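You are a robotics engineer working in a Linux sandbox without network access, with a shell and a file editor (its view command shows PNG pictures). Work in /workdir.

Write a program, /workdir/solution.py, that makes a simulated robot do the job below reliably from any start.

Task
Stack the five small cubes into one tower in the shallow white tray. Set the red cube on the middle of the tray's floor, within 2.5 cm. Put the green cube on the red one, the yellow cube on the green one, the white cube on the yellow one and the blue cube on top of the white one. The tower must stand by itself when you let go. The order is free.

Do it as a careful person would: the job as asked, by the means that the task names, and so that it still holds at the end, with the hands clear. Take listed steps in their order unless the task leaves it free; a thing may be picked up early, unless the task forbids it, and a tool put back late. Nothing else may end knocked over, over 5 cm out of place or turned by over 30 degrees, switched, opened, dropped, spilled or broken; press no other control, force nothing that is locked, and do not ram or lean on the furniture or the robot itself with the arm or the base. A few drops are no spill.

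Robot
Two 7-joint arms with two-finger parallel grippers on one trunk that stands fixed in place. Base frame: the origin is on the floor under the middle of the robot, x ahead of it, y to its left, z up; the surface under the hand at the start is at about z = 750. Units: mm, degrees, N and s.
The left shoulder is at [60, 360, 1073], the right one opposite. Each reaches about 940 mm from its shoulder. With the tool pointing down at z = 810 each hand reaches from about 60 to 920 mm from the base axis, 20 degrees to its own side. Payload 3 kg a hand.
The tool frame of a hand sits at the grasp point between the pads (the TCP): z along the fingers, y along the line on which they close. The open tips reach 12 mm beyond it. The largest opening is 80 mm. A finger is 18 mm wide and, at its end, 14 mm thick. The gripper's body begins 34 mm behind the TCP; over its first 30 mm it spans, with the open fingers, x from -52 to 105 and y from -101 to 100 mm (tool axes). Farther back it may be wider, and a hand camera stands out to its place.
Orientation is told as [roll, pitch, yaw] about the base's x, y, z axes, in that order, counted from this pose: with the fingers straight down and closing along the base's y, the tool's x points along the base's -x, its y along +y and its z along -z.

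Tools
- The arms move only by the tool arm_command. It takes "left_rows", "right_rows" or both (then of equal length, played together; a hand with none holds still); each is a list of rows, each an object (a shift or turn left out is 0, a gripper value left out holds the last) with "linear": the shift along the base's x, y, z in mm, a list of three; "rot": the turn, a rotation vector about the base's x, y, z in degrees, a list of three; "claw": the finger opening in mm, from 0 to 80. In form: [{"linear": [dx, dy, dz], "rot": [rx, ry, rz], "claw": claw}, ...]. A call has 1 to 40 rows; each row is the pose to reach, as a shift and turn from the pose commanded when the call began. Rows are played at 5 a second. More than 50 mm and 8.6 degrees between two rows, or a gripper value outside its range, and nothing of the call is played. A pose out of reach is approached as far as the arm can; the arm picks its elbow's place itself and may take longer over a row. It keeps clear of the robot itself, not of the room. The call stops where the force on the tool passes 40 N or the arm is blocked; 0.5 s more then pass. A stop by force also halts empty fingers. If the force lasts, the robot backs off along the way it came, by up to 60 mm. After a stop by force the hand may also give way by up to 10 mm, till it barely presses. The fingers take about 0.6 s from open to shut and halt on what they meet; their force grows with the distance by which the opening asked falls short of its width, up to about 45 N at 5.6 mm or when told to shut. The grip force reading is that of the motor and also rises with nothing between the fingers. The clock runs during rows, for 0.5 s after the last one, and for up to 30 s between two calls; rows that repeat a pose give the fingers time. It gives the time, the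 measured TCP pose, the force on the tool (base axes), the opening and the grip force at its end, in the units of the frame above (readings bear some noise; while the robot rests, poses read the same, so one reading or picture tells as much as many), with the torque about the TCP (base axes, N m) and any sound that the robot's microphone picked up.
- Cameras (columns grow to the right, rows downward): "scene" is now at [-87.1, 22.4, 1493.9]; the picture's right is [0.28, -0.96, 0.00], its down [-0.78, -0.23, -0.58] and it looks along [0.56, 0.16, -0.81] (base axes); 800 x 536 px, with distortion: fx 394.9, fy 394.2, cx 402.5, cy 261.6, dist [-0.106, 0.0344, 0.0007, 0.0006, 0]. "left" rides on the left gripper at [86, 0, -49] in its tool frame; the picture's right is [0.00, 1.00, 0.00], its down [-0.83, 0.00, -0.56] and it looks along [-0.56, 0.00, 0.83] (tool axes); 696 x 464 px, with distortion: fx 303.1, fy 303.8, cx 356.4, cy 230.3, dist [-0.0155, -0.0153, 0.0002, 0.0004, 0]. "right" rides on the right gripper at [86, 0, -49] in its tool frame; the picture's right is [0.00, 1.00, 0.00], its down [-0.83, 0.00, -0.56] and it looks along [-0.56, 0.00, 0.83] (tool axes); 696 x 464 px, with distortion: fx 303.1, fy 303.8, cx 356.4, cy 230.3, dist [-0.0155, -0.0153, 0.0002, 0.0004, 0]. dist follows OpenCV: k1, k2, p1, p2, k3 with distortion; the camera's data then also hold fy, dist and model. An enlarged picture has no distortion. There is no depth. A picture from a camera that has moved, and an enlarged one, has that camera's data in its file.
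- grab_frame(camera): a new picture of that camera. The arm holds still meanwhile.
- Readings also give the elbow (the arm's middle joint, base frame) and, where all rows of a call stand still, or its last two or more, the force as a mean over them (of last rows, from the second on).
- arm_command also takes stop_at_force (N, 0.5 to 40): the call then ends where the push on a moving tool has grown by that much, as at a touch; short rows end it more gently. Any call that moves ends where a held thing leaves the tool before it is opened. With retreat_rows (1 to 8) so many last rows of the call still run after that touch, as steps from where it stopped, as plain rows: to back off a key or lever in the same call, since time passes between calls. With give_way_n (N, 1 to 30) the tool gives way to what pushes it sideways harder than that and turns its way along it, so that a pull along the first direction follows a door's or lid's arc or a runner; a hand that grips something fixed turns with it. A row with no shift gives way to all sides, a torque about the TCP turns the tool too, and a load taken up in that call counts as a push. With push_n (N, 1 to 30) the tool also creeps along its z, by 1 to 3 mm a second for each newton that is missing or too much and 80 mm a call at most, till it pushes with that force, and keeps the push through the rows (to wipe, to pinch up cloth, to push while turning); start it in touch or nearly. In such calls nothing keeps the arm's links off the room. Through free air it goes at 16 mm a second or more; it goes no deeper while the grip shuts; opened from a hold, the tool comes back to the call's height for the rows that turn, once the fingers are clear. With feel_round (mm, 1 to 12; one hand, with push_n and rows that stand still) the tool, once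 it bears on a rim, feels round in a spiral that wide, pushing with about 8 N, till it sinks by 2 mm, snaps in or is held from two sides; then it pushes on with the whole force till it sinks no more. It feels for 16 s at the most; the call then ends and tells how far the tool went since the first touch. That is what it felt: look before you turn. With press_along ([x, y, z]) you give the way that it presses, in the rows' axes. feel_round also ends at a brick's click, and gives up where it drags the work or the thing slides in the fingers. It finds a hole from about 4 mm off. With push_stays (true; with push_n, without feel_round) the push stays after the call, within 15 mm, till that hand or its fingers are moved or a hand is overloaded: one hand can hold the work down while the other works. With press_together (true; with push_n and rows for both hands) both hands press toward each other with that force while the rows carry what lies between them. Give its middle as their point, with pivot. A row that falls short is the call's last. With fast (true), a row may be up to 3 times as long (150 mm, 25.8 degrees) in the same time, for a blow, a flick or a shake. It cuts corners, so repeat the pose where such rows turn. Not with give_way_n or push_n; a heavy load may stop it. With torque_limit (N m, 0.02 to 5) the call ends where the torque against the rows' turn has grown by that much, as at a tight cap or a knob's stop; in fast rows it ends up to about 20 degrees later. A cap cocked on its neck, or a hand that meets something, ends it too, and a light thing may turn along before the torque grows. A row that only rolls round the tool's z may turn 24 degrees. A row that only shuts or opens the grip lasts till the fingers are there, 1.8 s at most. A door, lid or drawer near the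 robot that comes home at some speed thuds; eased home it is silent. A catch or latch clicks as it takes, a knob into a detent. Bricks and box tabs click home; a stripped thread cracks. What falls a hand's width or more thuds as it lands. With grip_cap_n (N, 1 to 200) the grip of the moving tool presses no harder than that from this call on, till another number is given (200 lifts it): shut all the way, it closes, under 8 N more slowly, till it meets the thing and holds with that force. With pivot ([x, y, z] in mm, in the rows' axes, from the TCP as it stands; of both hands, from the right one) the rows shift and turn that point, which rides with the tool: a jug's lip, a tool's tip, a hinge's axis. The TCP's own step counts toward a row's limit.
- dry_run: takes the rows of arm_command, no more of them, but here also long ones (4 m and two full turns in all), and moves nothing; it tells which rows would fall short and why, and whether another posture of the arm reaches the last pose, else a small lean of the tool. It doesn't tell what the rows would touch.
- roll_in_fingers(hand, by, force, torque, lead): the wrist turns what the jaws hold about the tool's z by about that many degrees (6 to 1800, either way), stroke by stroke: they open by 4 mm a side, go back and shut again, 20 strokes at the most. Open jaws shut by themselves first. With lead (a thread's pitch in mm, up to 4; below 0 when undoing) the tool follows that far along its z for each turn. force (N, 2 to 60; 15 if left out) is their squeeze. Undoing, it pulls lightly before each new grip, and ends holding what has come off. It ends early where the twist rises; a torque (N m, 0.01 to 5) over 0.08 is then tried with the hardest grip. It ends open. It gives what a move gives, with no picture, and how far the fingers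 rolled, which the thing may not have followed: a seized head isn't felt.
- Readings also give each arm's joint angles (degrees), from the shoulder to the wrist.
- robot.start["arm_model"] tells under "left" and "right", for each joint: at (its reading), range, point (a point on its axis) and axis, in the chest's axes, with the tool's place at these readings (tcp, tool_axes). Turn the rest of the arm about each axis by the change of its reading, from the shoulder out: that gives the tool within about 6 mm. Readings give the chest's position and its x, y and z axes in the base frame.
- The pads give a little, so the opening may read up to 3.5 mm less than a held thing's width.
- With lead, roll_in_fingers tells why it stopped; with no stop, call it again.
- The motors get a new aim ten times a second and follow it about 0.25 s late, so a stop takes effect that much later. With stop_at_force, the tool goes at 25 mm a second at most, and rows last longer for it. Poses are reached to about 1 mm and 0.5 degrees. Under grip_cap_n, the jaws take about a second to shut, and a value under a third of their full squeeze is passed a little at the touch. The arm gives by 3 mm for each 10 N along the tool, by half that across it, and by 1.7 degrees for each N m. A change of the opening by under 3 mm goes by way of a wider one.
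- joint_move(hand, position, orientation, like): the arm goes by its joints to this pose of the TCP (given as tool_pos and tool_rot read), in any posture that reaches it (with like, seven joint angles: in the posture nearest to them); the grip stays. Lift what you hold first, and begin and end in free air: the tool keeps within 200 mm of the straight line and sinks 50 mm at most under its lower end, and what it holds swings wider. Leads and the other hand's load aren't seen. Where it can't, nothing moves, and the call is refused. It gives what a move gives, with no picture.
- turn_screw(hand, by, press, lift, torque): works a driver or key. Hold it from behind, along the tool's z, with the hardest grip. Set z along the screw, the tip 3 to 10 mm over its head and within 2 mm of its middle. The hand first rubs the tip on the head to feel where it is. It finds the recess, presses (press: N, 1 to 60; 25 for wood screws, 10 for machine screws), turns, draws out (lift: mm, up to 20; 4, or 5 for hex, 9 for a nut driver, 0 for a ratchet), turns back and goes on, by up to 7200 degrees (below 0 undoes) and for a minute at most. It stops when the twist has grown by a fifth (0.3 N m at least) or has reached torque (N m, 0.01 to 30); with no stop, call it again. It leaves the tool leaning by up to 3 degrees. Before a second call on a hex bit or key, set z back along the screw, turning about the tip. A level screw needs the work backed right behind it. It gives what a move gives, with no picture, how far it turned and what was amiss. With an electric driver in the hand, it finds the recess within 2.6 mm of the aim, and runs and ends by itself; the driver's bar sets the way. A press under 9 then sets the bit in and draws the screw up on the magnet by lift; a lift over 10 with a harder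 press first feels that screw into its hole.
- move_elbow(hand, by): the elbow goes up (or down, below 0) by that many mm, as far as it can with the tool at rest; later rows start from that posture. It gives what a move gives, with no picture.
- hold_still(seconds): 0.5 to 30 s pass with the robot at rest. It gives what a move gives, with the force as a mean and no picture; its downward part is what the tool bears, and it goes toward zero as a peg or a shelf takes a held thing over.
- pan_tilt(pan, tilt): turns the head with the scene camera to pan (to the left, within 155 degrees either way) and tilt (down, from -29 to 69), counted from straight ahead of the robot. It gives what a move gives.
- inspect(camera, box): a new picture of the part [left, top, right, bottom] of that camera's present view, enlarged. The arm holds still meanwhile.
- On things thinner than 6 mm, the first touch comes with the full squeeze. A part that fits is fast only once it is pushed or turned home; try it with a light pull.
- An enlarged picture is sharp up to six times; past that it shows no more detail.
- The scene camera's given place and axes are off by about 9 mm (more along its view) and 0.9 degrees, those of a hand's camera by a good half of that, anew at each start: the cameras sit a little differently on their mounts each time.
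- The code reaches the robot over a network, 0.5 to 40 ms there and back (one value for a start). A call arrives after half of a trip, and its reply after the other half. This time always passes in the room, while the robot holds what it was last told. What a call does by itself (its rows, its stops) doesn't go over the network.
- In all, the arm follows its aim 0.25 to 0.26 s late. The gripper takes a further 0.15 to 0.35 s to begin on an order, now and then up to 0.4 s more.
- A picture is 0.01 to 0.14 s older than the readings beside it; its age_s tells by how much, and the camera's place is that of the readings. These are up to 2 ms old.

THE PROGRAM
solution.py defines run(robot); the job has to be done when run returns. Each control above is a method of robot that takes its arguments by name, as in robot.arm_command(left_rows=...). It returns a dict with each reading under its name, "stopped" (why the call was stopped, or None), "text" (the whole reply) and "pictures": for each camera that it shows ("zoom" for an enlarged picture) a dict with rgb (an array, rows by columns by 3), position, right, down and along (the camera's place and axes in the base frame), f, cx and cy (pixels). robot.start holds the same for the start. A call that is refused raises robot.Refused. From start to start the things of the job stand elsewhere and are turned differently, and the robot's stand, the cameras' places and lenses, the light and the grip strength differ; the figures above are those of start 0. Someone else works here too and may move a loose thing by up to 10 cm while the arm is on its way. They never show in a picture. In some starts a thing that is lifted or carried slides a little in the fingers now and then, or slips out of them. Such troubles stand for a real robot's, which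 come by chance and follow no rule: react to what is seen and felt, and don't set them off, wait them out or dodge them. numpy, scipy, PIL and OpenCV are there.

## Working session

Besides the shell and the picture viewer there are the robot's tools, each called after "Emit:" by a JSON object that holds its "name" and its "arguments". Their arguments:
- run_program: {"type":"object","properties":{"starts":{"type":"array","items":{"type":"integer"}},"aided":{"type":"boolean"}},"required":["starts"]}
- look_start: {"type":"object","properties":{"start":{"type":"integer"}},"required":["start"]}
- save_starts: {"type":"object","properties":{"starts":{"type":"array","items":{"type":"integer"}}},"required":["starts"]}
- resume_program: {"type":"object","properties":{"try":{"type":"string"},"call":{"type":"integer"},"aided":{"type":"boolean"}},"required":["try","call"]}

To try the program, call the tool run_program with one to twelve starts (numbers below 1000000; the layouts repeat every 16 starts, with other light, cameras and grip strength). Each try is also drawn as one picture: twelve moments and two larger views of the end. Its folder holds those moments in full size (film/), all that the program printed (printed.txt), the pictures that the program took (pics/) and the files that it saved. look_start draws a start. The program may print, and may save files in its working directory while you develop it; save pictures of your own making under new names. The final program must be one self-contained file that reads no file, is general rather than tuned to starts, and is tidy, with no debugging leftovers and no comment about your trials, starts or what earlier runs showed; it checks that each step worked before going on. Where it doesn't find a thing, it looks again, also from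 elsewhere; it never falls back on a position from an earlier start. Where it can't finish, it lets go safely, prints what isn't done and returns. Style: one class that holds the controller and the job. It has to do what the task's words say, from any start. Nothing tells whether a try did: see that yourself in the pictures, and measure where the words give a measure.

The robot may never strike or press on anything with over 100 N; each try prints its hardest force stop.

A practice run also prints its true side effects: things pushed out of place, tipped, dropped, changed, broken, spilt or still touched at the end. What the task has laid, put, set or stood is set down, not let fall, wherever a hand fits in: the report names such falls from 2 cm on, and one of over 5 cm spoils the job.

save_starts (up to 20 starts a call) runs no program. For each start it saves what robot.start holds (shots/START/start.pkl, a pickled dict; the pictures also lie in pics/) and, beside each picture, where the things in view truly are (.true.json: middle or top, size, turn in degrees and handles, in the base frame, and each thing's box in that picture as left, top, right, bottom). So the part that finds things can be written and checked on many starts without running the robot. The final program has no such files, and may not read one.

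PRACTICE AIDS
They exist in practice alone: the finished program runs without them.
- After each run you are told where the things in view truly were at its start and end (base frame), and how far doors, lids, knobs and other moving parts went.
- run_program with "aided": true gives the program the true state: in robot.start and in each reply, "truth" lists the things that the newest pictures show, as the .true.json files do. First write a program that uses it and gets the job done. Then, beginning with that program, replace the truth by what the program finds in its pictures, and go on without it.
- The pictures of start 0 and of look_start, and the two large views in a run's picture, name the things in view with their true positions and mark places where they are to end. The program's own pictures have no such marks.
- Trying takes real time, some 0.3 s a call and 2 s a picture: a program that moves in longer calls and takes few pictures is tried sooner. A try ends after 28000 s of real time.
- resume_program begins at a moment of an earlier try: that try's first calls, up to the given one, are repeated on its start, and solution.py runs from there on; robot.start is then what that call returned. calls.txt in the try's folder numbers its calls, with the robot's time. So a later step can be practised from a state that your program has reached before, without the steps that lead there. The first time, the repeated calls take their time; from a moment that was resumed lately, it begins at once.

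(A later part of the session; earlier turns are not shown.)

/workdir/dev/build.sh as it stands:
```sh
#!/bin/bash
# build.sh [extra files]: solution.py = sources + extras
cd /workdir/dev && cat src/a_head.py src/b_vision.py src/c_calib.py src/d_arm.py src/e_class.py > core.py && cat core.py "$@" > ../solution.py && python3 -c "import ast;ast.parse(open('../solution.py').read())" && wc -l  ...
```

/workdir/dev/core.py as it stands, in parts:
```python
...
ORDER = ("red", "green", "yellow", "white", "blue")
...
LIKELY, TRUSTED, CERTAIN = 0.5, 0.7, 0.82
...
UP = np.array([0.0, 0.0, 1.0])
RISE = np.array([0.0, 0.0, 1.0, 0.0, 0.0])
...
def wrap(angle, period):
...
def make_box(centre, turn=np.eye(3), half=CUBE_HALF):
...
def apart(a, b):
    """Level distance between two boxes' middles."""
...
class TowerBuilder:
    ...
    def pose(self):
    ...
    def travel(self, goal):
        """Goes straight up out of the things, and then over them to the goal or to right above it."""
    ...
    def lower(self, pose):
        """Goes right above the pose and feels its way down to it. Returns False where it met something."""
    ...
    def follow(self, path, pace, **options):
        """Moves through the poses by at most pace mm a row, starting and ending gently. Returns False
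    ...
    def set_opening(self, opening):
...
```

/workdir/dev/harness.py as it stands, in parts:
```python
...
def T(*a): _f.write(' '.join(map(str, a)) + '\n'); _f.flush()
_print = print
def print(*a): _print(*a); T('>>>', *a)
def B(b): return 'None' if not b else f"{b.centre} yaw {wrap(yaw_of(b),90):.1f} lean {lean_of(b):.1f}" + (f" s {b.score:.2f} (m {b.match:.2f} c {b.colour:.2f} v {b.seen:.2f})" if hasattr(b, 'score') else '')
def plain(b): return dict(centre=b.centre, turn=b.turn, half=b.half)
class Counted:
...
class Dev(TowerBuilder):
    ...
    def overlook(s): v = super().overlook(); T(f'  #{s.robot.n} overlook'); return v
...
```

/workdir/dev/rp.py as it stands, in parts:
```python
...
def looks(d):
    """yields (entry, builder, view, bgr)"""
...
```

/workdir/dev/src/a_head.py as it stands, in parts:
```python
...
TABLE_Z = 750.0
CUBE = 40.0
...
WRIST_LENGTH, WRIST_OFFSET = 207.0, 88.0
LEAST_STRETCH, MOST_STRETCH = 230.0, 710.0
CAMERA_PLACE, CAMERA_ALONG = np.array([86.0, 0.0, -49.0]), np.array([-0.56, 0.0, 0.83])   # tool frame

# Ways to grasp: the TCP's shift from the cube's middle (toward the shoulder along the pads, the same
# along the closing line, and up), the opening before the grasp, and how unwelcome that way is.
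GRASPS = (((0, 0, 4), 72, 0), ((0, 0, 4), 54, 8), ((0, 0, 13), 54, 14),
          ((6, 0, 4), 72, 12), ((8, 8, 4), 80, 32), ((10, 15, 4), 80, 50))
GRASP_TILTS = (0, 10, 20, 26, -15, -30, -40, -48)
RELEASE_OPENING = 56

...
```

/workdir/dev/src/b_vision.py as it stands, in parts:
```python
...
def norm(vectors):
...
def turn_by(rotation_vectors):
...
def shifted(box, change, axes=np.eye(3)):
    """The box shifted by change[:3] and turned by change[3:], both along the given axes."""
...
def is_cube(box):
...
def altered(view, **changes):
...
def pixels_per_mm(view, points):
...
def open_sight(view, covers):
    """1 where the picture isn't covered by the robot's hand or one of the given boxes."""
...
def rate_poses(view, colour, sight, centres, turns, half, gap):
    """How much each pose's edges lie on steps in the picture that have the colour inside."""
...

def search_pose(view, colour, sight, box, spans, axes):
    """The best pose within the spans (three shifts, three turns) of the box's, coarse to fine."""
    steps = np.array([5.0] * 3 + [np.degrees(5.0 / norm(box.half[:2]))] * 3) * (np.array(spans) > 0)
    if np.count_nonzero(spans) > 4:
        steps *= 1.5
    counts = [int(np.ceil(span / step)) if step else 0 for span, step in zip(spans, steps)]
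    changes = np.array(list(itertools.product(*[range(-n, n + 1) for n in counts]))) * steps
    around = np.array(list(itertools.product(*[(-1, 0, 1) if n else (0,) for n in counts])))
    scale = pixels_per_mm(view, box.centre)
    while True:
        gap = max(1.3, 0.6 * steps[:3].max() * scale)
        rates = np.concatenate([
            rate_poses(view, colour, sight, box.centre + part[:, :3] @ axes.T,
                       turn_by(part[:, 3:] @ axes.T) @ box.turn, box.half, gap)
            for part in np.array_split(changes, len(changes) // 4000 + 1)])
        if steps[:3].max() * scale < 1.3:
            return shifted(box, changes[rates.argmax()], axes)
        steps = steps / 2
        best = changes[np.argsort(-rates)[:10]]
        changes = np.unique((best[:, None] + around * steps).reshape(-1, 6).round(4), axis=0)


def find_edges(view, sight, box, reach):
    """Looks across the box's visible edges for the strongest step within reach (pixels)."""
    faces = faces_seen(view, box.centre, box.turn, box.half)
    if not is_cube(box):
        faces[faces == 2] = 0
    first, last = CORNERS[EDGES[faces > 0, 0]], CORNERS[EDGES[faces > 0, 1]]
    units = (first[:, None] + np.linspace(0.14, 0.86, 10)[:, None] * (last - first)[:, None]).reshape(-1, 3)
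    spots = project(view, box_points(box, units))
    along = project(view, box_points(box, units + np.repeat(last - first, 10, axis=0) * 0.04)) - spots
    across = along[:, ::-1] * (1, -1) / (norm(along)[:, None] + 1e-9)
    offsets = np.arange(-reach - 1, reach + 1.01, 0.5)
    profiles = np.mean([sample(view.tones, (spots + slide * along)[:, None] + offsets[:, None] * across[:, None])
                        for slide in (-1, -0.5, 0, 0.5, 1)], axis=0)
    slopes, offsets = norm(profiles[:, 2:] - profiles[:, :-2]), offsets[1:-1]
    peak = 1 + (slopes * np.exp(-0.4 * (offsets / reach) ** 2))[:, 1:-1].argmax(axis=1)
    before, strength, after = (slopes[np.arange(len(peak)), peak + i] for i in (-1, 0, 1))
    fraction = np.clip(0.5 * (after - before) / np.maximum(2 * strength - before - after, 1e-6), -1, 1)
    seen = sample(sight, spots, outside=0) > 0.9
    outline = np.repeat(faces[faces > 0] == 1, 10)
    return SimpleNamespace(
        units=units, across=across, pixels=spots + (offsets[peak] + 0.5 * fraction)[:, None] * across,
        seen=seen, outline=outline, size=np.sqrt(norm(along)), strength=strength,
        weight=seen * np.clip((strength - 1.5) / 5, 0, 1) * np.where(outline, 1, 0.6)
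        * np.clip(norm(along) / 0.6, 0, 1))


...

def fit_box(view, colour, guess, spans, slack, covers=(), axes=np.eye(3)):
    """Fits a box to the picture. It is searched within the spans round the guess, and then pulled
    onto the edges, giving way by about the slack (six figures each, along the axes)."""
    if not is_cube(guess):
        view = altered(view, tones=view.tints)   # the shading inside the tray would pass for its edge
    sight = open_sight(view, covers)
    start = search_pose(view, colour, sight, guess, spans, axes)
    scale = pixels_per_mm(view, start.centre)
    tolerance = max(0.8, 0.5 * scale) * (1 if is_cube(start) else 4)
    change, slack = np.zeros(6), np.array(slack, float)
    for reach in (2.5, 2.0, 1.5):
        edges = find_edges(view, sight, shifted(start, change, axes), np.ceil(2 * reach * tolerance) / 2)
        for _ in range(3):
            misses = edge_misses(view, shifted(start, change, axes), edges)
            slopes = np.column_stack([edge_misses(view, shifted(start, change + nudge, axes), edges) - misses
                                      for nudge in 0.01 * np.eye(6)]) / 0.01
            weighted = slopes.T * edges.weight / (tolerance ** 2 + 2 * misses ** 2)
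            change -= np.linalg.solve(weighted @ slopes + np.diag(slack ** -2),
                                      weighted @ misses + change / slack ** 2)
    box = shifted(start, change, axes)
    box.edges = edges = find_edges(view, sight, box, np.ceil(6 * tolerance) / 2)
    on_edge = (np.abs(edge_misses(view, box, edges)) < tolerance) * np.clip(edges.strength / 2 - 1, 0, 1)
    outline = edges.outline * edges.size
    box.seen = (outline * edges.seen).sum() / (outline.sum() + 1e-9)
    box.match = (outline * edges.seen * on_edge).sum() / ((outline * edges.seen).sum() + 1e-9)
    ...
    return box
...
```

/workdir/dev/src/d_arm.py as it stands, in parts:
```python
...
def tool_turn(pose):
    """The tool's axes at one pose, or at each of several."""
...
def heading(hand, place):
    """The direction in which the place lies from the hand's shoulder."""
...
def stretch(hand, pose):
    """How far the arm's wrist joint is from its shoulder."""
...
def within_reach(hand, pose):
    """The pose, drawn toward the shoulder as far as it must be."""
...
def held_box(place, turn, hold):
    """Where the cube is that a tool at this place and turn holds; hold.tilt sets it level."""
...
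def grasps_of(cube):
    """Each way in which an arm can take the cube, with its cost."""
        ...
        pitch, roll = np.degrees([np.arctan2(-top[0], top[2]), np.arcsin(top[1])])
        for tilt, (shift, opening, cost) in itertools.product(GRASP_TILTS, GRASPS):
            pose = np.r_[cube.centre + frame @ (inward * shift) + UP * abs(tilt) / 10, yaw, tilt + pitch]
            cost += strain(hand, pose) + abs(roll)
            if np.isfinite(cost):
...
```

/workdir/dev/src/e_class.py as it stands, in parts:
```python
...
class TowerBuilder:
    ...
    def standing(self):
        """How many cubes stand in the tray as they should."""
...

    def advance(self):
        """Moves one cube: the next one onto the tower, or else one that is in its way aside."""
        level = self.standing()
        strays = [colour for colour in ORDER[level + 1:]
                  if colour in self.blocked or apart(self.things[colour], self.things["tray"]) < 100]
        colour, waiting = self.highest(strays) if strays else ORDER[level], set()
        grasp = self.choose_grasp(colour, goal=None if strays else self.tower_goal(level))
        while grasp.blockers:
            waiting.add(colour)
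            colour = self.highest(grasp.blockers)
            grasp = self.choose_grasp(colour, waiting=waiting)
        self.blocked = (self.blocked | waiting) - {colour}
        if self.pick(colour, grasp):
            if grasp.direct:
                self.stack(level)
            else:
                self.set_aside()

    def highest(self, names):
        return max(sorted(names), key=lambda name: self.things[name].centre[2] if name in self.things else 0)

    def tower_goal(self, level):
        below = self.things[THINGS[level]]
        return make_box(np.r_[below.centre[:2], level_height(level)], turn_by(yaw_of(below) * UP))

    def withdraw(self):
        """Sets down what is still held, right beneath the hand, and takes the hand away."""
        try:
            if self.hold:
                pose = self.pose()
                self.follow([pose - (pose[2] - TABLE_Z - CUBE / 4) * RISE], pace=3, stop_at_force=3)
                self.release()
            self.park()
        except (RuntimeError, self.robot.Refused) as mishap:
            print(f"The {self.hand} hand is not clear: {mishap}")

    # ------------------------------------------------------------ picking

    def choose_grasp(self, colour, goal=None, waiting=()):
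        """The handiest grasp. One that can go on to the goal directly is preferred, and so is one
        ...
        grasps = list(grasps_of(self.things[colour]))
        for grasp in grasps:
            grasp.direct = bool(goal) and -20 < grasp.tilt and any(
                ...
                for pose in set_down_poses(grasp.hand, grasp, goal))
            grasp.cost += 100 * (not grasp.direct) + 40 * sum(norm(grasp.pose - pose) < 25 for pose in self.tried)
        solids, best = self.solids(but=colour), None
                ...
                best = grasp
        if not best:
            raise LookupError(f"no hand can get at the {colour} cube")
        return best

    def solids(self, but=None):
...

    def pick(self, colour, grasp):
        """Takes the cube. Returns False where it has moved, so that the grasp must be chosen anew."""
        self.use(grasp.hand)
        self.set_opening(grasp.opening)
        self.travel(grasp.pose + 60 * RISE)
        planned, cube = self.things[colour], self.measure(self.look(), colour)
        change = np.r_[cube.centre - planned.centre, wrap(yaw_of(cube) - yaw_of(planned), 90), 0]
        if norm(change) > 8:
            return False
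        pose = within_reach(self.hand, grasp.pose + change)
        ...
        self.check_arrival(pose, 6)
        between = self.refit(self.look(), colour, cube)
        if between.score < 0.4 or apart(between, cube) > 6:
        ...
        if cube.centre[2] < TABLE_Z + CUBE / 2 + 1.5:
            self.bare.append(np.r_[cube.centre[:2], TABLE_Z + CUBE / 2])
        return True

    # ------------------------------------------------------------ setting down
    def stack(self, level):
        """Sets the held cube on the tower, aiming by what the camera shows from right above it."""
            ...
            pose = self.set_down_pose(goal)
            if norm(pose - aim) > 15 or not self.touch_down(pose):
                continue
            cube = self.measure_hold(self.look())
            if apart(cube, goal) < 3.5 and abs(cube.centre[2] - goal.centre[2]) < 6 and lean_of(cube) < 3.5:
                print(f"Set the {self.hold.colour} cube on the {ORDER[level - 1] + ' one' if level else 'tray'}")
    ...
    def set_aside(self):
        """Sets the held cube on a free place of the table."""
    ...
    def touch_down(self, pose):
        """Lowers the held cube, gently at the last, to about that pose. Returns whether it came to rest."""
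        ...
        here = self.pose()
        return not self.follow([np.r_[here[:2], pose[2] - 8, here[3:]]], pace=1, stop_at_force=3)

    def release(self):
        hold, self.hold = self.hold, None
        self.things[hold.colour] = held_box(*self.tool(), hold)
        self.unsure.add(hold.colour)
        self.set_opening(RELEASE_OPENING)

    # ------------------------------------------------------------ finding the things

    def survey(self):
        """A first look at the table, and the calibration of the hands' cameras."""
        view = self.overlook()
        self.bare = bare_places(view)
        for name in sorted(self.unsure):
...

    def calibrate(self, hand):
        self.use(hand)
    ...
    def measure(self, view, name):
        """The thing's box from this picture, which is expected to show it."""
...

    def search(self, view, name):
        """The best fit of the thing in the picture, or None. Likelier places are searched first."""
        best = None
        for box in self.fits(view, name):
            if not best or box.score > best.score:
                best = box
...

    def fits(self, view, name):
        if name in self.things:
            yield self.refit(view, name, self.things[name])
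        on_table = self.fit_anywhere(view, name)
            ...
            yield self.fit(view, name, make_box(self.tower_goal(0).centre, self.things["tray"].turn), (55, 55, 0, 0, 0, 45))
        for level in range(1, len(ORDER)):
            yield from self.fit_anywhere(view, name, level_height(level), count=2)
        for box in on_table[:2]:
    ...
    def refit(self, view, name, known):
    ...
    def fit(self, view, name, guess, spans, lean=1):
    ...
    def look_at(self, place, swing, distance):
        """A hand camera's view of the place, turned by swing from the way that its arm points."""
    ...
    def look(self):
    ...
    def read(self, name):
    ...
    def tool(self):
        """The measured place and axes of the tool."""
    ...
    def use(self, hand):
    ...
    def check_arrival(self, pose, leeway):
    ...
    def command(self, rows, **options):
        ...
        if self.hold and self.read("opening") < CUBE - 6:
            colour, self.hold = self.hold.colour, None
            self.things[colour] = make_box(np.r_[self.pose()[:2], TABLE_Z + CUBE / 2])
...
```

View /tmp/s.png

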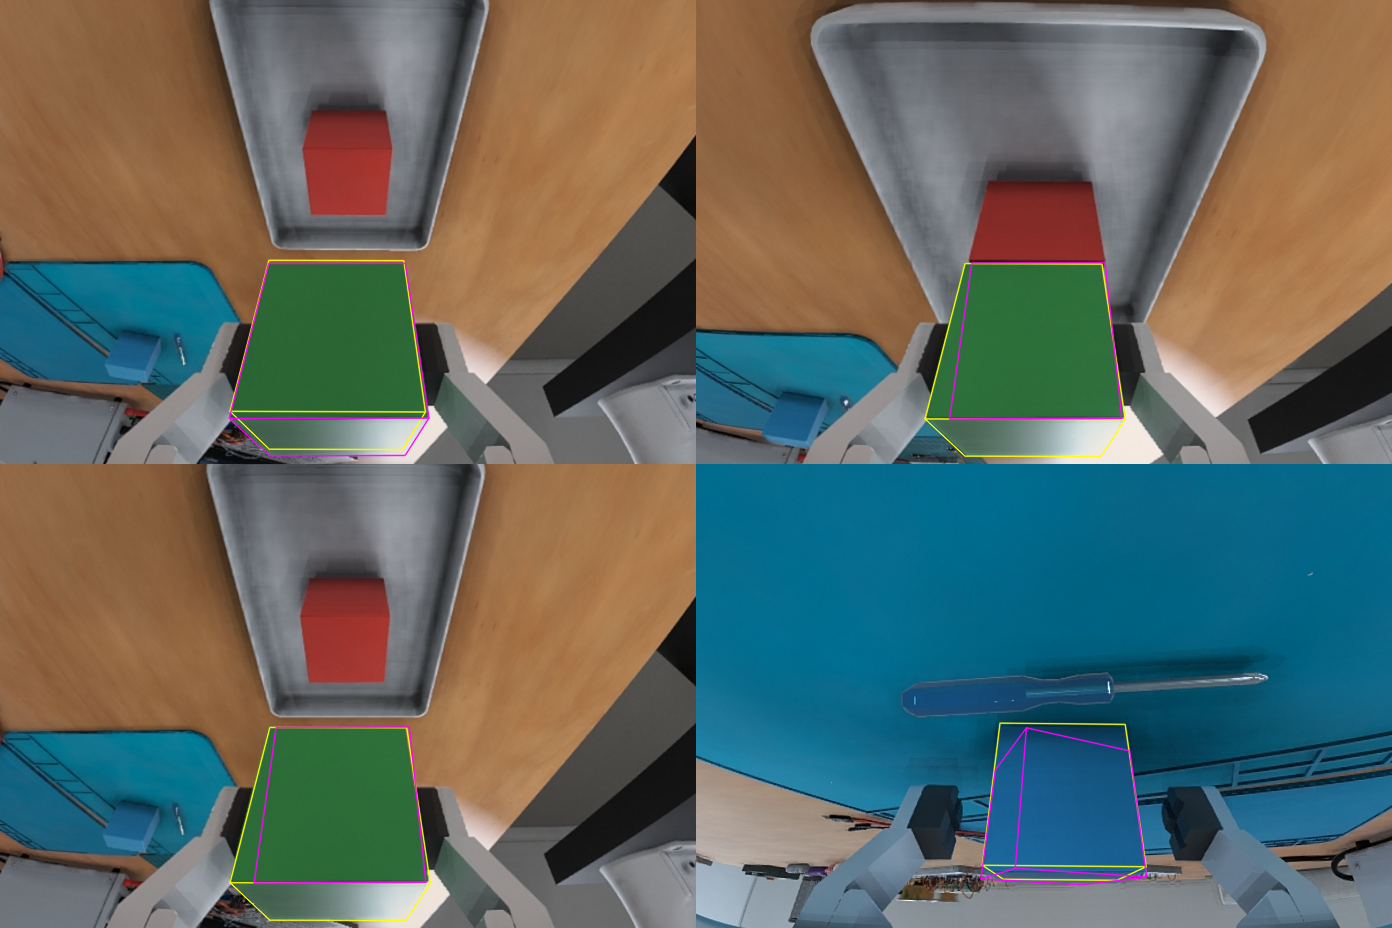

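```bash
cd /workdir/dev && cp -r src /tmp/src_v1 && python3 - <<'EOF'
s=open('src/b_vision.py').read()
old=s[s.index('def search_pose('):s.index('def find_edges(')]
new='''def search_poses(view, colour, sight, box, spans, axes):
    """The box's own pose, and then the best few different ones within the spans of it (three shifts
    and three turns), each followed from coarse to fine."""
    yield box
    searched = np.array(spans) > 0
    steps = np.repeat([5.0, np.degrees(5.0 / norm(box.half[:2]))], 3) * (1.5 if searched.sum() > 4 else 1)
    tries = steps * list(itertools.product(*[range(-n, n + 1) for n in np.ceil(spans / steps).astype(int)]))
    around = np.array(list(itertools.product(*[(-1, 0, 1) if used else (0,) for used in searched])))
    scale = pixels_per_mm(view, box.centre)

    def rate(changes, step):
        return np.concatenate([
            rate_poses(view, colour, sight, box.centre + part[:, :3] @ axes.T,
                       turn_by(part[:, 3:] @ axes.T) @ box.turn, box.half, max(1.3, 0.6 * step * scale))
            for part in np.array_split(changes, len(changes) // 4000 + 1)])

    best = tries[np.argsort(-rate(tries, steps[0]))[:16]]
    fine = steps
    while fine[0] * scale > 1.3:
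        fine = fine / 2
        tries = best[:, None] + around * fine
        rates = rate(tries.reshape(-1, 6), fine[0]).reshape(len(best), -1)
        best = tries[np.arange(len(best)), rates.argmax(axis=1)][np.argsort(-rates.max(axis=1))]
    for _ in range(3):
        if len(best):
            yield shifted(box, best[0], axes)
            best = best[norm((best - best[0]) / steps) > 0.5]


'''
s=s.replace(old,new)
old=s[s.index('def fit_box('):s.index('    scale = pixels_per_mm(view, start.centre)')]
new='''def best_fit(boxes, enough):
    """The best of the fitted boxes, or None; they are tried only until one scores enough."""
    best = None
    for box in boxes:
        if not best or box.score > best.score:
            best = box
        if best.score > enough:
            break
    return best


def fit_box(view, colour, guess, spans, slack, covers=(), axes=np.eye(3)):
    """Fits a box to the picture. It is searched within the spans round the guess, and then pulled
    onto the edges, giving way by about the slack (six figures each, along the axes)."""
    if not is_cube(guess):
        view = altered(view, tones=view.tints)   # the shading inside the tray would pass for its edge
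    sight = open_sight(view, covers)
    return best_fit((pull_onto_edges(view, colour, sight, start, slack, axes)
                     for start in search_poses(view, colour, sight, guess, spans, axes)), enough=0.95)


def pull_onto_edges(view, colour, sight, start, slack, axes):
    """The box moved onto the picture's edges near it, with a score from 0 to 1 for how well it fits."""
'''
s=s.replace(old,new)
open('src/b_vision.py','w').write(s)
s=open('src/e_class.py').read()
old=s[s.index('    def search(self, view, name):'):s.index('    def fits(self, view, name):')]
new='''    def search(self, view, name):
        """The best fit of the thing in the picture, or None."""
        return best_fit(self.fits(view, name), enough=CERTAIN)

'''
s=s.replace(old,new).replace('''    def fits(self, view, name):
''','''    def fits(self, view, name):
        """Fits of the thing wherever it may be, the likelier places first."""
''')
open('src/e_class.py','w').write(s)
EOF
cat > t11.py <<'EOF'
from rp import *
rng=np.random.default_rng(0); res={}; t0=time.time()
for d in sorted(glob.glob('/workdir/runs/012*')+['/workdir/runs/009_start0'])[int(sys.argv[1])::2]:
    for e,l in looks(d):
        if e['mount'] is None: continue
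        if e['hold']:
            j,v,im=l(); p,R=j.tool(); v.hidden=[]
            f=lambda g: fit_box(v,j.hold.colour,g,(15,3,15,0,40,0),(5,3,5,1,8,1),axes=R)
            g=held_box(p,R,j.hold); ref=f(g); kind='held'
            trials=[f(shifted(ref,rng.uniform(-1,1,6)*[13,1,13,0,30,0],R)) for _ in range(3)]
        else:
            p=np.array(e['read'][e['hand']+'_tool_pos']); near=[(norm(b['centre']-p),k) for k,b in e['things'].items() if k!='tray']
            dist,c=min(near)
            if dist>90: continue
            j,v,im=l(); ref=j.refit(v,c,j.things[c]); kind='close' if dist<30 else 'hover'
            trials=[j.refit(v,c,shifted(ref,rng.uniform(-1,1,6)*[13,13,1,0,0,13])) for _ in range(3)]
        for t in trials:
            err=norm(t.centre-ref.centre); ang=np.degrees(Rotation.from_matrix(t.turn@ref.turn.T).magnitude())
            res.setdefault(kind,[]).append((ref.score,t.score,err,ang))
            if err>2.5 or ang>3: print(d[-8:],e['n'],kind,np.round([ref.score*10,t.score*10,err,ang],1))
for k,r in res.items(): r=np.array(r); print(k,len(r),'ref min',np.sort(r[::3,0])[:4]*10,'median err',np.median(r[:,2:],0))
print(time.time()-t0)
EOF
(python3 t11.py 0 > /tmp/a & python3 t11.py 1 > /tmp/b; wait); cat /tmp/a /tmp/b
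```

```text
9_start0 124 close [9.1 8.9 1.  4. ]
9_start0 124 close [9.1 9.1 0.9 3.7]
9_start0 124 close [9.1 8.9 1.1 4.4]
hover 42 ref min [ 9.6  9.6 10.  10. ] median err [0.1 0.2]
close 48 ref min [ 9.1 10.  10.  10. ] median err [0.  0.1]
held 96 ref min [9.6 9.6 9.8 9.8] median err [0.  0.1]
18.081857681274414
_start35 102 close [10.   8.1  4.6 13.2]
_start35 110 held [10.   8.6  0.9  3. ]
_start38 138 close [ 9.7  8.   3.8 10.8]
hover 42 ref min [ 9.7  9.8 10.  10. ] median err [0.  0.1]
close 51 ref min [8.4 9.6 9.7 9.7] median err [0.  0.1]
held 108 ref min [8.2 8.9 8.9 9. ] median err [0.  0.1]
21.48209834098816
```

```bash
cd /workdir/dev && cat > t12.py <<'EOF'
from rp import *
import rp
rp.MOST_STRETCH=760
for c,yaw in(([902,-93,770],-29),([927,204,773],-1),([902,-294,770],111),([887,-284,770],127),([868,92,773],-110),([851,-123,770],45)):
    G=sorted(grasps_of(make_box(c,turn_by(yaw*UP))),key=lambda g:stretch(g.hand,g.pose))
    print(c,[(g.hand[0],int(g.pose[3]),g.tilt,g.opening,int(stretch(g.hand,g.pose))) for g in G[:3]],[(g.hand[0],int(g.pose[3]),g.tilt,g.opening,int(stretch(g.hand,g.pose))) for g in G if g.tilt>=0][:2])
EOF
python3 t12.py
```

```text
[902, -93, 770] [('r', 150, -48, 80, 711), ('r', 150, -40, 80, 717), ('r', 150, -48, 80, 718)] [('r', 61, 26, 80, 730), ('r', -29, 26, 80, 733)]
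[927, 204, 773] [('l', -180, -48, 80, 691), ('l', -180, -48, 80, 694), ('l', -180, -40, 80, 695)] [('l', -1, 26, 80, 714), ('l', -1, 26, 80, 717)]
[902, -294, 770] [('r', 201, -48, 80, 656), ('r', 201, -48, 80, 660), ('r', 201, -40, 80, 661)] [('r', 21, 26, 80, 679), ('r', 21, 26, 80, 683)]
[887, -284, 770] [('r', 36, 26, 80, 670), ('r', 36, 26, 80, 676), ('r', 36, 20, 80, 681)] [('r', 36, 26, 80, 670), ('r', 36, 26, 80, 676)]
[868, 92, 773] [('l', -200, -48, 80, 665), ('l', -200, -48, 80, 667), ('l', -200, -40, 80, 668)] [('l', -19, 26, 80, 686), ('l', -19, 26, 80, 688)]
[851, -123, 770] [('r', 45, 26, 80, 664), ('r', 45, 26, 80, 669), ('r', 45, 26, 72, 675)] [('r', 45, 26, 80, 664), ('r', 45, 26, 80, 669)]
```

```bash
cd /workdir/dev && cat > skewtest.py <<'EOF'
class Skew(Dev):
    def cubes(s):
        s.robot.grab_frame(camera='scene')
        t=[t for t in s.robot.truth if t['name'] in('small cube','small blue cube')]
        return dict(zip(ORDER,t))
    def run(s):
        s.overlook(); s.hand='right'
        for st in (712,714,716,718,720):
            pose=np.r_[900,-93,778,150,-48.]
            while stretch('right',pose)<st: pose[0]+=.3
            while stretch('right',pose)>st: pose[0]-=.1
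            poses=np.array([within_reach('right',q) for q in np.linspace(s.pose(),pose,9)[1:]]); poses[-1]=pose
            place,turn=s.tool(); turns=Rotation.from_matrix(tool_turn(poses)@turn.T).as_rotvec(degrees=True)
            print(st,s.robot.dry_run(right_rows=[{'linear':a.tolist(),'rot':b.tolist()} for a,b in zip(poses[:,:3]-place,turns)])['text'][:130])
        c=s.cubes()['green']
        for skew in (12,20,-28,28):
            yaw=c['yaw']+90*round((165-c['yaw'])/90) 
            if skew<0: yaw+=90*(yaw<170)
            pose=np.r_[c['centre'],yaw+skew,-48]+(0,0,8.8,0,0)
            pose[:3]+=turn_by(pose[3]*UP)@(4,0,0)
            print('skew',skew,pose,round(stretch('right',pose)),c['centre'],c['yaw'])
            if stretch('right',pose)>714: continue
            s.set_opening(80); s.travel(pose+60*RISE); s.lower(pose); s.set_opening(0)
            o=s.read('opening'); s.robot.hold_still(seconds=1); s.follow([s.pose()],10); o2=s.read('opening')
            s.set_opening(80); s.travel(pose+100*RISE+(-200,-100,0,0,0)); c=s.cubes()['green']
            print('  opening',o,o2,'cube',c['centre'],c['yaw'],'off the pads by',round(wrap(c['yaw']-pose[3],90),1))
def run(robot): Skew(robot).run()
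EOF
./build.sh harness.py skewtest.py
```

```text
1013 core.py
```

Emit:
{"name": "run_program", "arguments": {"starts": [10], "aided": true}}

```text
start 10: the program ran to its end; ended at 58 s after 39 calls; force stops 0; side effects: none; picture: runs/013_start10/film.png
truly, at the start (base frame, mm): small cube middle [609.0, 75.0, 770.0], turned 4.0 degrees; cube tray top [650.0, -100.0, 752.0], turned -94.0 degrees; small cube middle [902.0, -93.0, 770.0], turned -29.0 degrees; small cube middle [842.0, -172.0, 770.0], turned 0.0 degrees; small cube middle [705.0, 285.0, 770.0], turned 163.0 degrees; small blue cube middle [927.0, 204.0, 773.0], turned -1.0 degrees; cube tray middle [650.0, -100.0, 760.0], turned -90.0 degrees
truly, at the end (base frame, mm): small cube middle [609.0, 75.0, 770.0], turned 4.0 degrees; cube tray top [650.0, -100.0, 752.0], turned -94.0 degrees; small cube middle [908.0, -93.0, 770.0], turned 1.0 degrees; small cube middle [842.0, -173.0, 770.0], turned 0.0 degrees; small cube middle [705.0, 285.0, 770.0], turned 163.0 degrees; small blue cube middle [927.0, 204.0, 773.0], turned -1.0 degrees; cube tray middle [650.0, -100.0, 760.0], turned -90.0 degrees; four-way jumper plug middle [945.0, -20.0, 751.0], turned -121.0 degrees; jumper pin middle [973.0, -39.0, 751.0], turned -86.0 degrees; jumper pin middle [966.0, -24.0, 751.0], turned -101.0 degrees; white jumper wire middle [1021.0, 29.0, 753.0]; spare ribbon cable middle [1015.0, 38.0, 753.0]; black jumper wire middle [1023.0, 30.0, 753.0]; mini screwdriver middle [861.0, 181.0, 756.0], turned -106.0 degrees; near silicone mat middle [868.0, 163.0, 752.0], turned -88.0 degrees; marker pen middle [1130.0, -260.0, 759.0], turned -65.0 degrees
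712 every row is in reach
714 every row is in reach
716 every row is in reach
718 every row is in reach
720 every row is in reach
skew 12 [898.2 -91.8 778.8 163.  -48. ] 713 [902.0, -93.0, 770.0] -29.0
  opening 39.9 39.9 cube [903.0, -94.0, 770.0] -16.0 off the pads by 1.0
skew 20 [899.  -94.3 778.8 184.  -48. ] 703 [903.0, -94.0, 770.0] -16.0
  opening 40.7 40.6 cube [908.0, -93.0, 770.0] 0.0 off the pads by -4.0
skew -28 [904.5 -91.1 778.8 152.  -48. ] 731 [908.0, -93.0, 770.0] 0.0
skew 28 [904.5 -94.9 778.8 208.  -48. ] 708 [908.0, -93.0, 770.0] 0.0
  opening 52.9 52.9 cube [908.0, -93.0, 770.0] 1.0 off the pads by -27.0
```

```bash
cd /workdir/dev && python3 - <<'EOF'
s=open('src/a_head.py').read()
old=s[s.index('# Ways to grasp'):s.index('GRASP_TILTS')]
new='''# Ways to grasp: the TCP's shift from the cube's middle (toward the shoulder along the pads, the same
# along the closing line, and up), a skew that adds reach and that the closing fingers turn the cube
# by, the opening beforehand, and how unwelcome that way is.
GRASPS = (((0, 0, 4), 0, 72, 0), ((0, 0, 4), 0, 54, 8), ((0, 0, 13), 0, 54, 14), ((6, 0, 4), 0, 72, 12),
          ((4, 0, 4), 12, 80, 25), ((8, 8, 4), 0, 80, 32), ((9, 8, 4), 12, 80, 45), ((10, 15, 4), 0, 80, 55))
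'''
s=s.replace(old,new).replace('230.0, 710.0','230.0, 712.0')
open('src/a_head.py','w').write(s)

s=open('src/d_arm.py').read()
old=s[s.index('        for tilt, (shift, opening, cost)'):s.index('            cost += strain')]
new='''        armward = np.sign(wrap(heading(hand, cube.centre) - yaw, 180))
        for tilt, (shift, skew, opening, cost) in itertools.product(GRASP_TILTS, GRASPS):
            place = cube.centre + frame @ (inward * shift) + UP * abs(tilt) / 10
            pose = np.r_[place, yaw + armward * skew, tilt + pitch]
'''
s=s.replace(old,new)
open('src/d_arm.py','w').write(s)

s=open('src/e_class.py').read()
old=s[s.index('    def advance(self):'):s.index('    def highest(self')]
new='''    def advance(self):
        """Moves one cube: the next one onto the tower, or else one that is in its way aside."""
        level = self.standing()
        colour, goal, grasp = self.plan_move(level)
        self.use(grasp.hand)
        self.set_opening(grasp.opening)
        self.travel(grasp.pose + 60 * RISE)
        self.measure(self.look(), colour)
        grasp = self.best_grasp(colour, goal, like=grasp)
        if not grasp or grasp.blockers:
            return   # the cube has moved meanwhile, so the move is planned anew
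        self.pick(colour, grasp)
        if grasp.direct:
            self.stack(level)
        else:
            self.set_aside()

    def plan_move(self, level):
        """The cube to move now, its goal on the tower (None where it has to go aside) and the grasp."""
        strays = [colour for colour in ORDER[level + 1:]
                  if colour in self.blocked or apart(self.things[colour], self.things["tray"]) < 100]
        colour, goal = (self.highest(strays), None) if strays else (ORDER[level], self.tower_goal(level))
        waiting = set()
        while True:
            grasp = self.best_grasp(colour, goal, waiting)
            if not grasp:
                self.measure(self.look_at(self.things[colour].centre, 0, 220), colour)
                grasp = self.best_grasp(colour, goal, waiting)
            if not grasp:
                raise LookupError(f"no hand can get at the {colour} cube")
            if not grasp.blockers:
                self.blocked = (self.blocked | waiting) - {colour}
                return colour, goal, grasp
            waiting.add(colour)
            colour, goal = self.highest(grasp.blockers), None

'''
s=s.replace(old,new)
old=s[s.index('    def choose_grasp('):s.index('        for grasp in grasps:')]
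new='''    def best_grasp(self, colour, goal, waiting=(), like=None):
        """The handiest grasp, if need be among those like a given one, or None. It should lead on to
        the goal directly, and no cube should block it; the waiting cubes must not."""
        grasps = [grasp for grasp in grasps_of(self.things[colour])
                  if not like or grasp.hand == like.hand and norm(grasp.pose - like.pose) < 25]
'''
s=s.replace(old,new).replace('+ 40 * sum(','+ 25 * sum(')
s=s.replace('''        if not best:
            raise LookupError(f"no hand can get at the {colour} cube")
        return best
''','''        return best
''')
old=s[s.index('    def pick(self'):s.index('        between = ')]
new='''    def pick(self, colour, grasp):
        """Takes the cube that the hand hovers over."""
        cube = self.things[colour]
        self.set_opening(grasp.opening)
        self.tried.append(grasp.pose)
        if not self.lower(grasp.pose):
            raise RuntimeError(f"the hand met something on its way down to the {colour} cube")
        self.check_arrival(grasp.pose, 6)
'''
s=s.replace(old,new)
s=s.replace('''np.r_[cube.centre[:2], TABLE_Z + CUBE / 2])
        return True
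''','''np.r_[cube.centre[:2], TABLE_Z + CUBE / 2])
''')
s=s.replace('''        self.touch_down(pose)
        if self.pose()[2] > pose[2] + 25:
            self.bare = [place for place in self.bare if norm(place - pose[:3]) > 60]
            raise RuntimeError("something lies where a cube was to be set aside")''','''        if not self.touch_down(pose) or self.pose()[2] > pose[2] + 25:
            self.bare = [place for place in self.bare if norm(place - pose[:3]) > 60]
            raise RuntimeError(f"the {self.hold.colour} cube did not meet the table where it should")''')
s=s.replace('pose[2] - 8, here[3:]','pose[2] - 10, here[3:]')
old=s[s.index('    def release(self):'):s.index('    # ------------------------------------------------------------ finding')]
new='''    def release(self):
        self.end_hold()
        self.set_opening(RELEASE_OPENING)

    def end_hold(self):
        """Notes that the held cube leaves the fingers here, and returns its colour."""
        hold, self.hold = self.hold, None
        self.things[hold.colour] = held_box(*self.tool(), hold)
        self.unsure.add(hold.colour)
        return hold.colour

'''
s=s.replace(old,new)
old=s[s.index('            colour, self.hold = self.hold.colour, None'):s.index('\n\ndef run(robot)')]
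s=s.replace(old,'''            raise RuntimeError(f"the {self.end_hold()} cube slipped out of the fingers")
''')
s=s.replace('''        for level in range(1, len(ORDER)):
            yield from''','''        for cube in (self.things[colour] for colour in ORDER if colour in self.things and colour not in self.unsure):
            if cube.centre[2] > TABLE_Z + CUBE * 1.25:
                yield self.fit(view, name, make_box(cube.centre - CUBE * UP, cube.turn), (15, 15, 0, 0, 0, 45))
        for level in range(1, len(ORDER)):
            yield from''')
open('src/e_class.py','w').write(s)
s=open('harness.py').read()
old=s[s.index('    def choose_grasp'):s.index('    def calibrate')]
s=s.replace(old,'''    def best_grasp(s, c, *a, **k):
        g = super().best_grasp(c, *a, **k); T('grasp' if not k else ' regrasp', c, *([g.hand, g.pose, 'open', g.opening, 'cost', round(g.cost), 'direct', g.direct, g.blockers, f'stretch {stretch(g.hand,g.pose):.0f}'] if g else [None])); return g
''')
s=s.replace("def print(*a): _print(*a); T('>>>', *a)","def print(*a):\n    T('>>>', *a)\n    if not str(a[0]).startswith('Set the') or 'aside' in str(a[0]): _print(*a)")
open('harness.py','w').write(s)
EOF
./build.sh harness.py
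```

```text
1031 core.py
```

Emit:
{"name": "run_program", "arguments": {"starts": [500010,123457,777778,90005,31416,864203]}}

```text
start 500010: the program ran to its end; ended at 258 s after 146 calls; force stops 0; side effects: none; picture: runs/014_start500010/film.png
truly, at the start (base frame, mm): small cube middle [609.0, 75.0, 770.0], turned 4.0 degrees; cube tray top [650.0, -100.0, 752.0], turned -94.0 degrees; small cube middle [902.0, -93.0, 770.0], turned -29.0 degrees; small cube middle [842.0, -172.0, 770.0], turned 0.0 degrees; small cube middle [705.0, 285.0, 770.0], turned 163.0 degrees; small blue cube middle [927.0, 204.0, 773.0], turned -1.0 degrees; cube tray middle [650.0, -100.0, 760.0], turned -90.0 degrees; white ribbon connector middle [796.0, 383.0, 753.0], turned -85.0 degrees; white jumper ribbon middle [798.0, 458.0, 771.0]
truly, at the end (base frame, mm): small cube middle [651.0, -101.0, 774.0], turned 0.0 degrees; cube tray top [650.0, -100.0, 752.0], turned -94.0 degrees; small cube middle [652.0, -100.0, 814.0], turned 0.0 degrees; small cube middle [652.0, -101.0, 854.0], turned 1.0 degrees; small cube middle [653.0, -101.0, 894.0], turned -179.0 degrees; small blue cube middle [653.0, -101.0, 934.0], turned 0.0 degrees
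truly, parts that move: coarse current knob turns from 0 (shut) to 270 (open) degrees: 27 at the start, 27 to 27 on the way, 27 at the end; fine current knob turns from 0 (shut) to 270 (open) degrees: 185 at the start, 185 to 185 on the way, 185 at the end
Set the yellow cube aside
Set the green cube aside
The tower stands: red, green, yellow, white, blue

start 123457: the program ran to its end; ended at 196 s after 115 calls; force stops 0; side effects: none; picture: runs/014_start123457/film.png
truly, at the start (base frame, mm): small cube middle [488.0, 89.0, 770.0], turned 80.0 degrees; cube tray top [600.0, -100.0, 752.0], turned -94.0 degrees; small cube middle [851.0, -123.0, 770.0], turned -79.0 degrees; small cube middle [727.0, -200.0, 770.0], turned 40.0 degrees; small cube middle [589.0, 272.0, 770.0], turned 28.0 degrees; small blue cube middle [865.0, 186.0, 773.0], turned 4.0 degrees; cube tray middle [600.0, -100.0, 760.0], turned -90.0 degrees; white ribbon connector middle [746.0, 383.0, 753.0], turned -85.0 degrees; white jumper ribbon middle [748.0, 458.0, 771.0]; mini screwdriver middle [811.0, 181.0, 756.0], turned -106.0 degrees; purple jumper ribbon middle [776.0, 472.0, 774.0]; near silicone mat middle [818.0, 163.0, 752.0], turned -88.0 degrees; navy ribbon plug middle [753.0, 511.0, 768.0], turned -89.0 degrees
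truly, at the end (base frame, mm): small cube middle [600.0, -100.0, 774.0], turned 90.0 degrees; cube tray top [600.0, -100.0, 752.0], turned -94.0 degrees; small cube middle [602.0, -100.0, 814.0], turned -90.0 degrees; small cube middle [603.0, -100.0, 854.0], turned 0.0 degrees; small cube middle [602.0, -100.0, 894.0], turned -2.0 degrees; small blue cube middle [602.0, -100.0, 934.0], turned -2.0 degrees; white jumper ribbon middle [748.0, 458.0, 771.0]; white ribbon connector middle [746.0, 383.0, 753.0], turned -85.0 degrees
truly, parts that move: coarse current knob turns from 0 (shut) to 270 (open) degrees: 27 at the start, 27 to 27 on the way, 27 at the end; fine current knob turns from 0 (shut) to 270 (open) degrees: 185 at the start, 185 to 185 on the way, 185 at the end
The tower stands: red, green, yellow, white, blue

start 777778: the program ran to its end; ended at 199 s after 119 calls; force stops 0; side effects: none; picture: runs/014_start777778/film.png
truly, at the start (base frame, mm): small cube middle [495.0, 37.0, 770.0], turned 9.0 degrees; cube tray top [550.0, -100.0, 752.0], turned -94.0 degrees; small cube middle [729.0, -65.0, 770.0], turned -142.0 degrees; small cube middle [813.0, -244.0, 770.0], turned -70.0 degrees; small cube middle [545.0, 227.0, 770.0], turned 76.0 degrees; small blue cube middle [830.0, 243.0, 773.0], turned 170.0 degrees; cube tray middle [550.0, -100.0, 760.0], turned -90.0 degrees; white ribbon connector middle [696.0, 383.0, 753.0], turned -85.0 degrees; white jumper ribbon middle [698.0, 458.0, 771.0]; purple jumper ribbon middle [726.0, 472.0, 774.0]; mini screwdriver middle [761.0, 181.0, 756.0], turned -106.0 degrees; near silicone mat middle [768.0, 163.0, 752.0], turned -88.0 degrees; purple ribbon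 connector middle [766.0, 443.0, 753.0], turned -8.0 degrees; violet ribbon plug middle [710.0, 506.0, 768.0], turned -89.0 degrees; navy ribbon plug middle [703.0, 511.0, 768.0], turned -89.0 degrees; rainbow jumper ribbon middle [796.0, 466.0, 778.0]
truly, at the end (base frame, mm): small cube middle [551.0, -101.0, 774.0], turned 1.0 degrees; cube tray top [550.0, -100.0, 752.0], turned -94.0 degrees; small cube middle [552.0, -102.0, 814.0], turned -180.0 degrees; small cube middle [552.0, -102.0, 854.0], turned -90.0 degrees; small cube middle [553.0, -101.0, 894.0], turned 90.0 degrees; small blue cube middle [554.0, -100.0, 934.0], turned -179.0 degrees; white jumper ribbon middle [698.0, 458.0, 771.0]; white ribbon connector middle [696.0, 383.0, 753.0], turned -85.0 degrees; purple jumper ribbon middle [726.0, 472.0, 774.0]; cube tray middle [550.0, -100.0, 760.0], turned -90.0 degrees; parts scale tare button middle [639.0, -670.0, 769.0], slid to -0.0 (shut 0.0, open 2.0); wired breadboard middle [741.0, 488.0, 756.0], turned -89.0 degrees
truly, parts that move: parts scale tare button slides from 0 (shut) to 2 (open) mm: -0 at the start, -0 to -0 on the way, -0 at the end; coarse current knob turns from 0 (shut) to 270 (open) degrees: 27 at the start, 27 to 27 on the way, 27 at the end; fine current knob turns from 0 (shut) to 270 (open) degrees: 185 at the start, 185 to 185 on the way, 185 at the end; coarse voltage knob turns from 0 (shut) to 270 (open) degrees: 40.5 at the start, 40.5 to 40.5 on the way, 40.5 at the end
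The tower stands: red, green, yellow, white, blue

start 90005: the program ran to its end; ended at 189 s after 114 calls; force stops 0; side effects: none; picture: runs/014_start90005/film.png
truly, at the start (base frame, mm): small cube middle [565.0, 176.0, 770.0], turned 166.0 degrees; cube tray top [600.0, -50.0, 752.0], turned -94.0 degrees; small cube middle [780.0, -50.0, 770.0], turned -70.0 degrees; small cube middle [770.0, -229.0, 770.0], turned -142.0 degrees; small cube middle [609.0, 265.0, 770.0], turned 26.0 degrees; small blue cube middle [867.0, 232.0, 773.0], turned 125.0 degrees; cube tray middle [600.0, -50.0, 760.0], turned -90.0 degrees; white ribbon connector middle [746.0, 433.0, 753.0], turned -85.0 degrees; mini screwdriver middle [811.0, 231.0, 756.0], turned -106.0 degrees; white jumper ribbon middle [748.0, 508.0, 771.0]; near silicone mat middle [818.0, 213.0, 752.0], turned -88.0 degrees; purple jumper ribbon middle [776.0, 522.0, 774.0]
truly, at the end (base frame, mm): small cube middle [599.0, -50.0, 774.0], turned -180.0 degrees; cube tray top [600.0, -50.0, 752.0], turned -94.0 degrees; small cube middle [599.0, -51.0, 814.0], turned -89.0 degrees; small cube middle [599.0, -51.0, 854.0], turned -180.0 degrees; small cube middle [599.0, -52.0, 894.0], turned 1.0 degrees; small blue cube middle [599.0, -52.0, 934.0], turned 90.0 degrees; white ribbon connector middle [746.0, 433.0, 753.0], turned -85.0 degrees; white jumper ribbon middle [748.0, 508.0, 771.0]; parts scale tare button middle [689.0, -620.0, 769.0], slid to -0.0 (shut 0.0, open 2.0)
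truly, parts that move: parts scale tare button slides from 0 (shut) to 2 (open) mm: -0 at the start, -0 to -0 on the way, -0 at the end; coarse current knob turns from 0 (shut) to 270 (open) degrees: 27 at the start, 27 to 27 on the way, 27 at the end
The tower stands: red, green, yellow, white, blue

start 31416: the program ran to its end; ended at 201 s after 121 calls; force stops 0; side effects: none; picture: runs/014_start31416/film.png
truly, at the start (base frame, mm): small cube middle [429.0, 126.0, 770.0], turned -139.0 degrees; cube tray top [550.0, -100.0, 752.0], turned -94.0 degrees; small cube middle [846.0, -185.0, 770.0], turned -92.0 degrees; small cube middle [671.0, -290.0, 770.0], turned -63.0 degrees; small cube middle [575.0, 146.0, 770.0], turned -155.0 degrees; small blue cube middle [800.0, 161.0, 772.0], turned -113.0 degrees; cube tray middle [550.0, -100.0, 760.0], turned -90.0 degrees; mini screwdriver middle [761.0, 181.0, 756.0], turned -106.0 degrees; near silicone mat middle [768.0, 163.0, 752.0], turned -88.0 degrees; white ribbon connector middle [696.0, 383.0, 753.0], turned -85.0 degrees; white jumper ribbon middle [698.0, 458.0, 771.0]; purple jumper ribbon middle [726.0, 472.0, 774.0]; purple ribbon connector middle [766.0, 443.0, 753.0], turned -8.0 degrees; four-way jumper plug middle [845.0, -20.0, 751.0], turned -121.0 degrees; rainbow jumper ribbon middle [796.0, 466.0, 778.0]; violet ribbon plug middle [710.0, 506.0, 768.0], turned -89.0 degrees
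truly, at the end (base frame, mm): small cube middle [549.0, -102.0, 774.0], turned 180.0 degrees; cube tray top [550.0, -100.0, 752.0], turned -94.0 degrees; small cube middle [549.0, -101.0, 814.0], turned -90.0 degrees; small cube middle [548.0, -100.0, 854.0], turned -91.0 degrees; small cube middle [549.0, -102.0, 894.0], turned 179.0 degrees; small blue cube middle [548.0, -102.0, 934.0], turned -91.0 degrees; white jumper ribbon middle [698.0, 458.0, 771.0]; white ribbon connector middle [696.0, 383.0, 753.0], turned -85.0 degrees; purple jumper ribbon middle [726.0, 472.0, 774.0]; cube tray middle [550.0, -100.0, 760.0], turned -90.0 degrees; wired breadboard middle [741.0, 488.0, 756.0], turned -89.0 degrees; parts scale tare button middle [639.0, -670.0, 769.0], slid to -0.0 (shut 0.0, open 2.0)
truly, parts that move: parts scale tare button slides from 0 (shut) to 2 (open) mm: -0 at the start, -0 to -0 on the way, -0 at the end; coarse current knob turns from 0 (shut) to 270 (open) degrees: 27 at the start, 27 to 27 on the way, 27 at the end; fine current knob turns from 0 (shut) to 270 (open) degrees: 185 at the start, 185 to 185 on the way, 185 at the end
The tower stands: red, green, yellow, white, blue

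start 864203: the program ran to its end; ended at 195 s after 116 calls; force stops 0; side effects: none; picture: runs/014_start864203/film.png
truly, at the start (base frame, mm): small cube middle [509.0, 100.0, 770.0], turned -47.0 degrees; cube tray top [600.0, -100.0, 752.0], turned -94.0 degrees; small cube middle [831.0, -129.0, 770.0], turned 111.0 degrees; small cube middle [721.0, -231.0, 770.0], turned -16.0 degrees; small cube middle [600.0, 154.0, 770.0], turned -162.0 degrees; small blue cube middle [850.0, 161.0, 772.0], turned -113.0 degrees; mini screwdriver middle [811.0, 181.0, 756.0], turned -106.0 degrees; near silicone mat middle [818.0, 163.0, 752.0], turned -88.0 degrees; white ribbon connector middle [746.0, 383.0, 753.0], turned -85.0 degrees; cube tray middle [600.0, -100.0, 760.0], turned -90.0 degrees; white jumper ribbon middle [748.0, 458.0, 771.0]; purple jumper ribbon middle [776.0, 472.0, 774.0]; purple ribbon connector middle [816.0, 443.0, 753.0], turned -8.0 degrees; violet ribbon plug middle [760.0, 506.0, 768.0], turned -89.0 degrees; navy ribbon plug middle [753.0, 511.0, 768.0], turned -89.0 degrees; rainbow jumper ribbon middle [846.0, 466.0, 778.0]
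truly, at the end (base frame, mm): small cube middle [602.0, -100.0, 774.0], turned 0.0 degrees; cube tray top [600.0, -100.0, 752.0], turned -94.0 degrees; small cube middle [604.0, -101.0, 814.0], turned 89.0 degrees; small cube middle [605.0, -101.0, 854.0], turned -1.0 degrees; small cube middle [604.0, -101.0, 894.0], turned 179.0 degrees; small blue cube middle [605.0, -101.0, 934.0], turned -90.0 degrees; white jumper ribbon middle [748.0, 458.0, 771.0]; white ribbon connector middle [746.0, 383.0, 753.0], turned -85.0 degrees
truly, parts that move: coarse current knob turns from 0 (shut) to 270 (open) degrees: 27 at the start, 27 to 27 on the way, 27 at the end
The tower stands: red, green, yellow, white, blue
```

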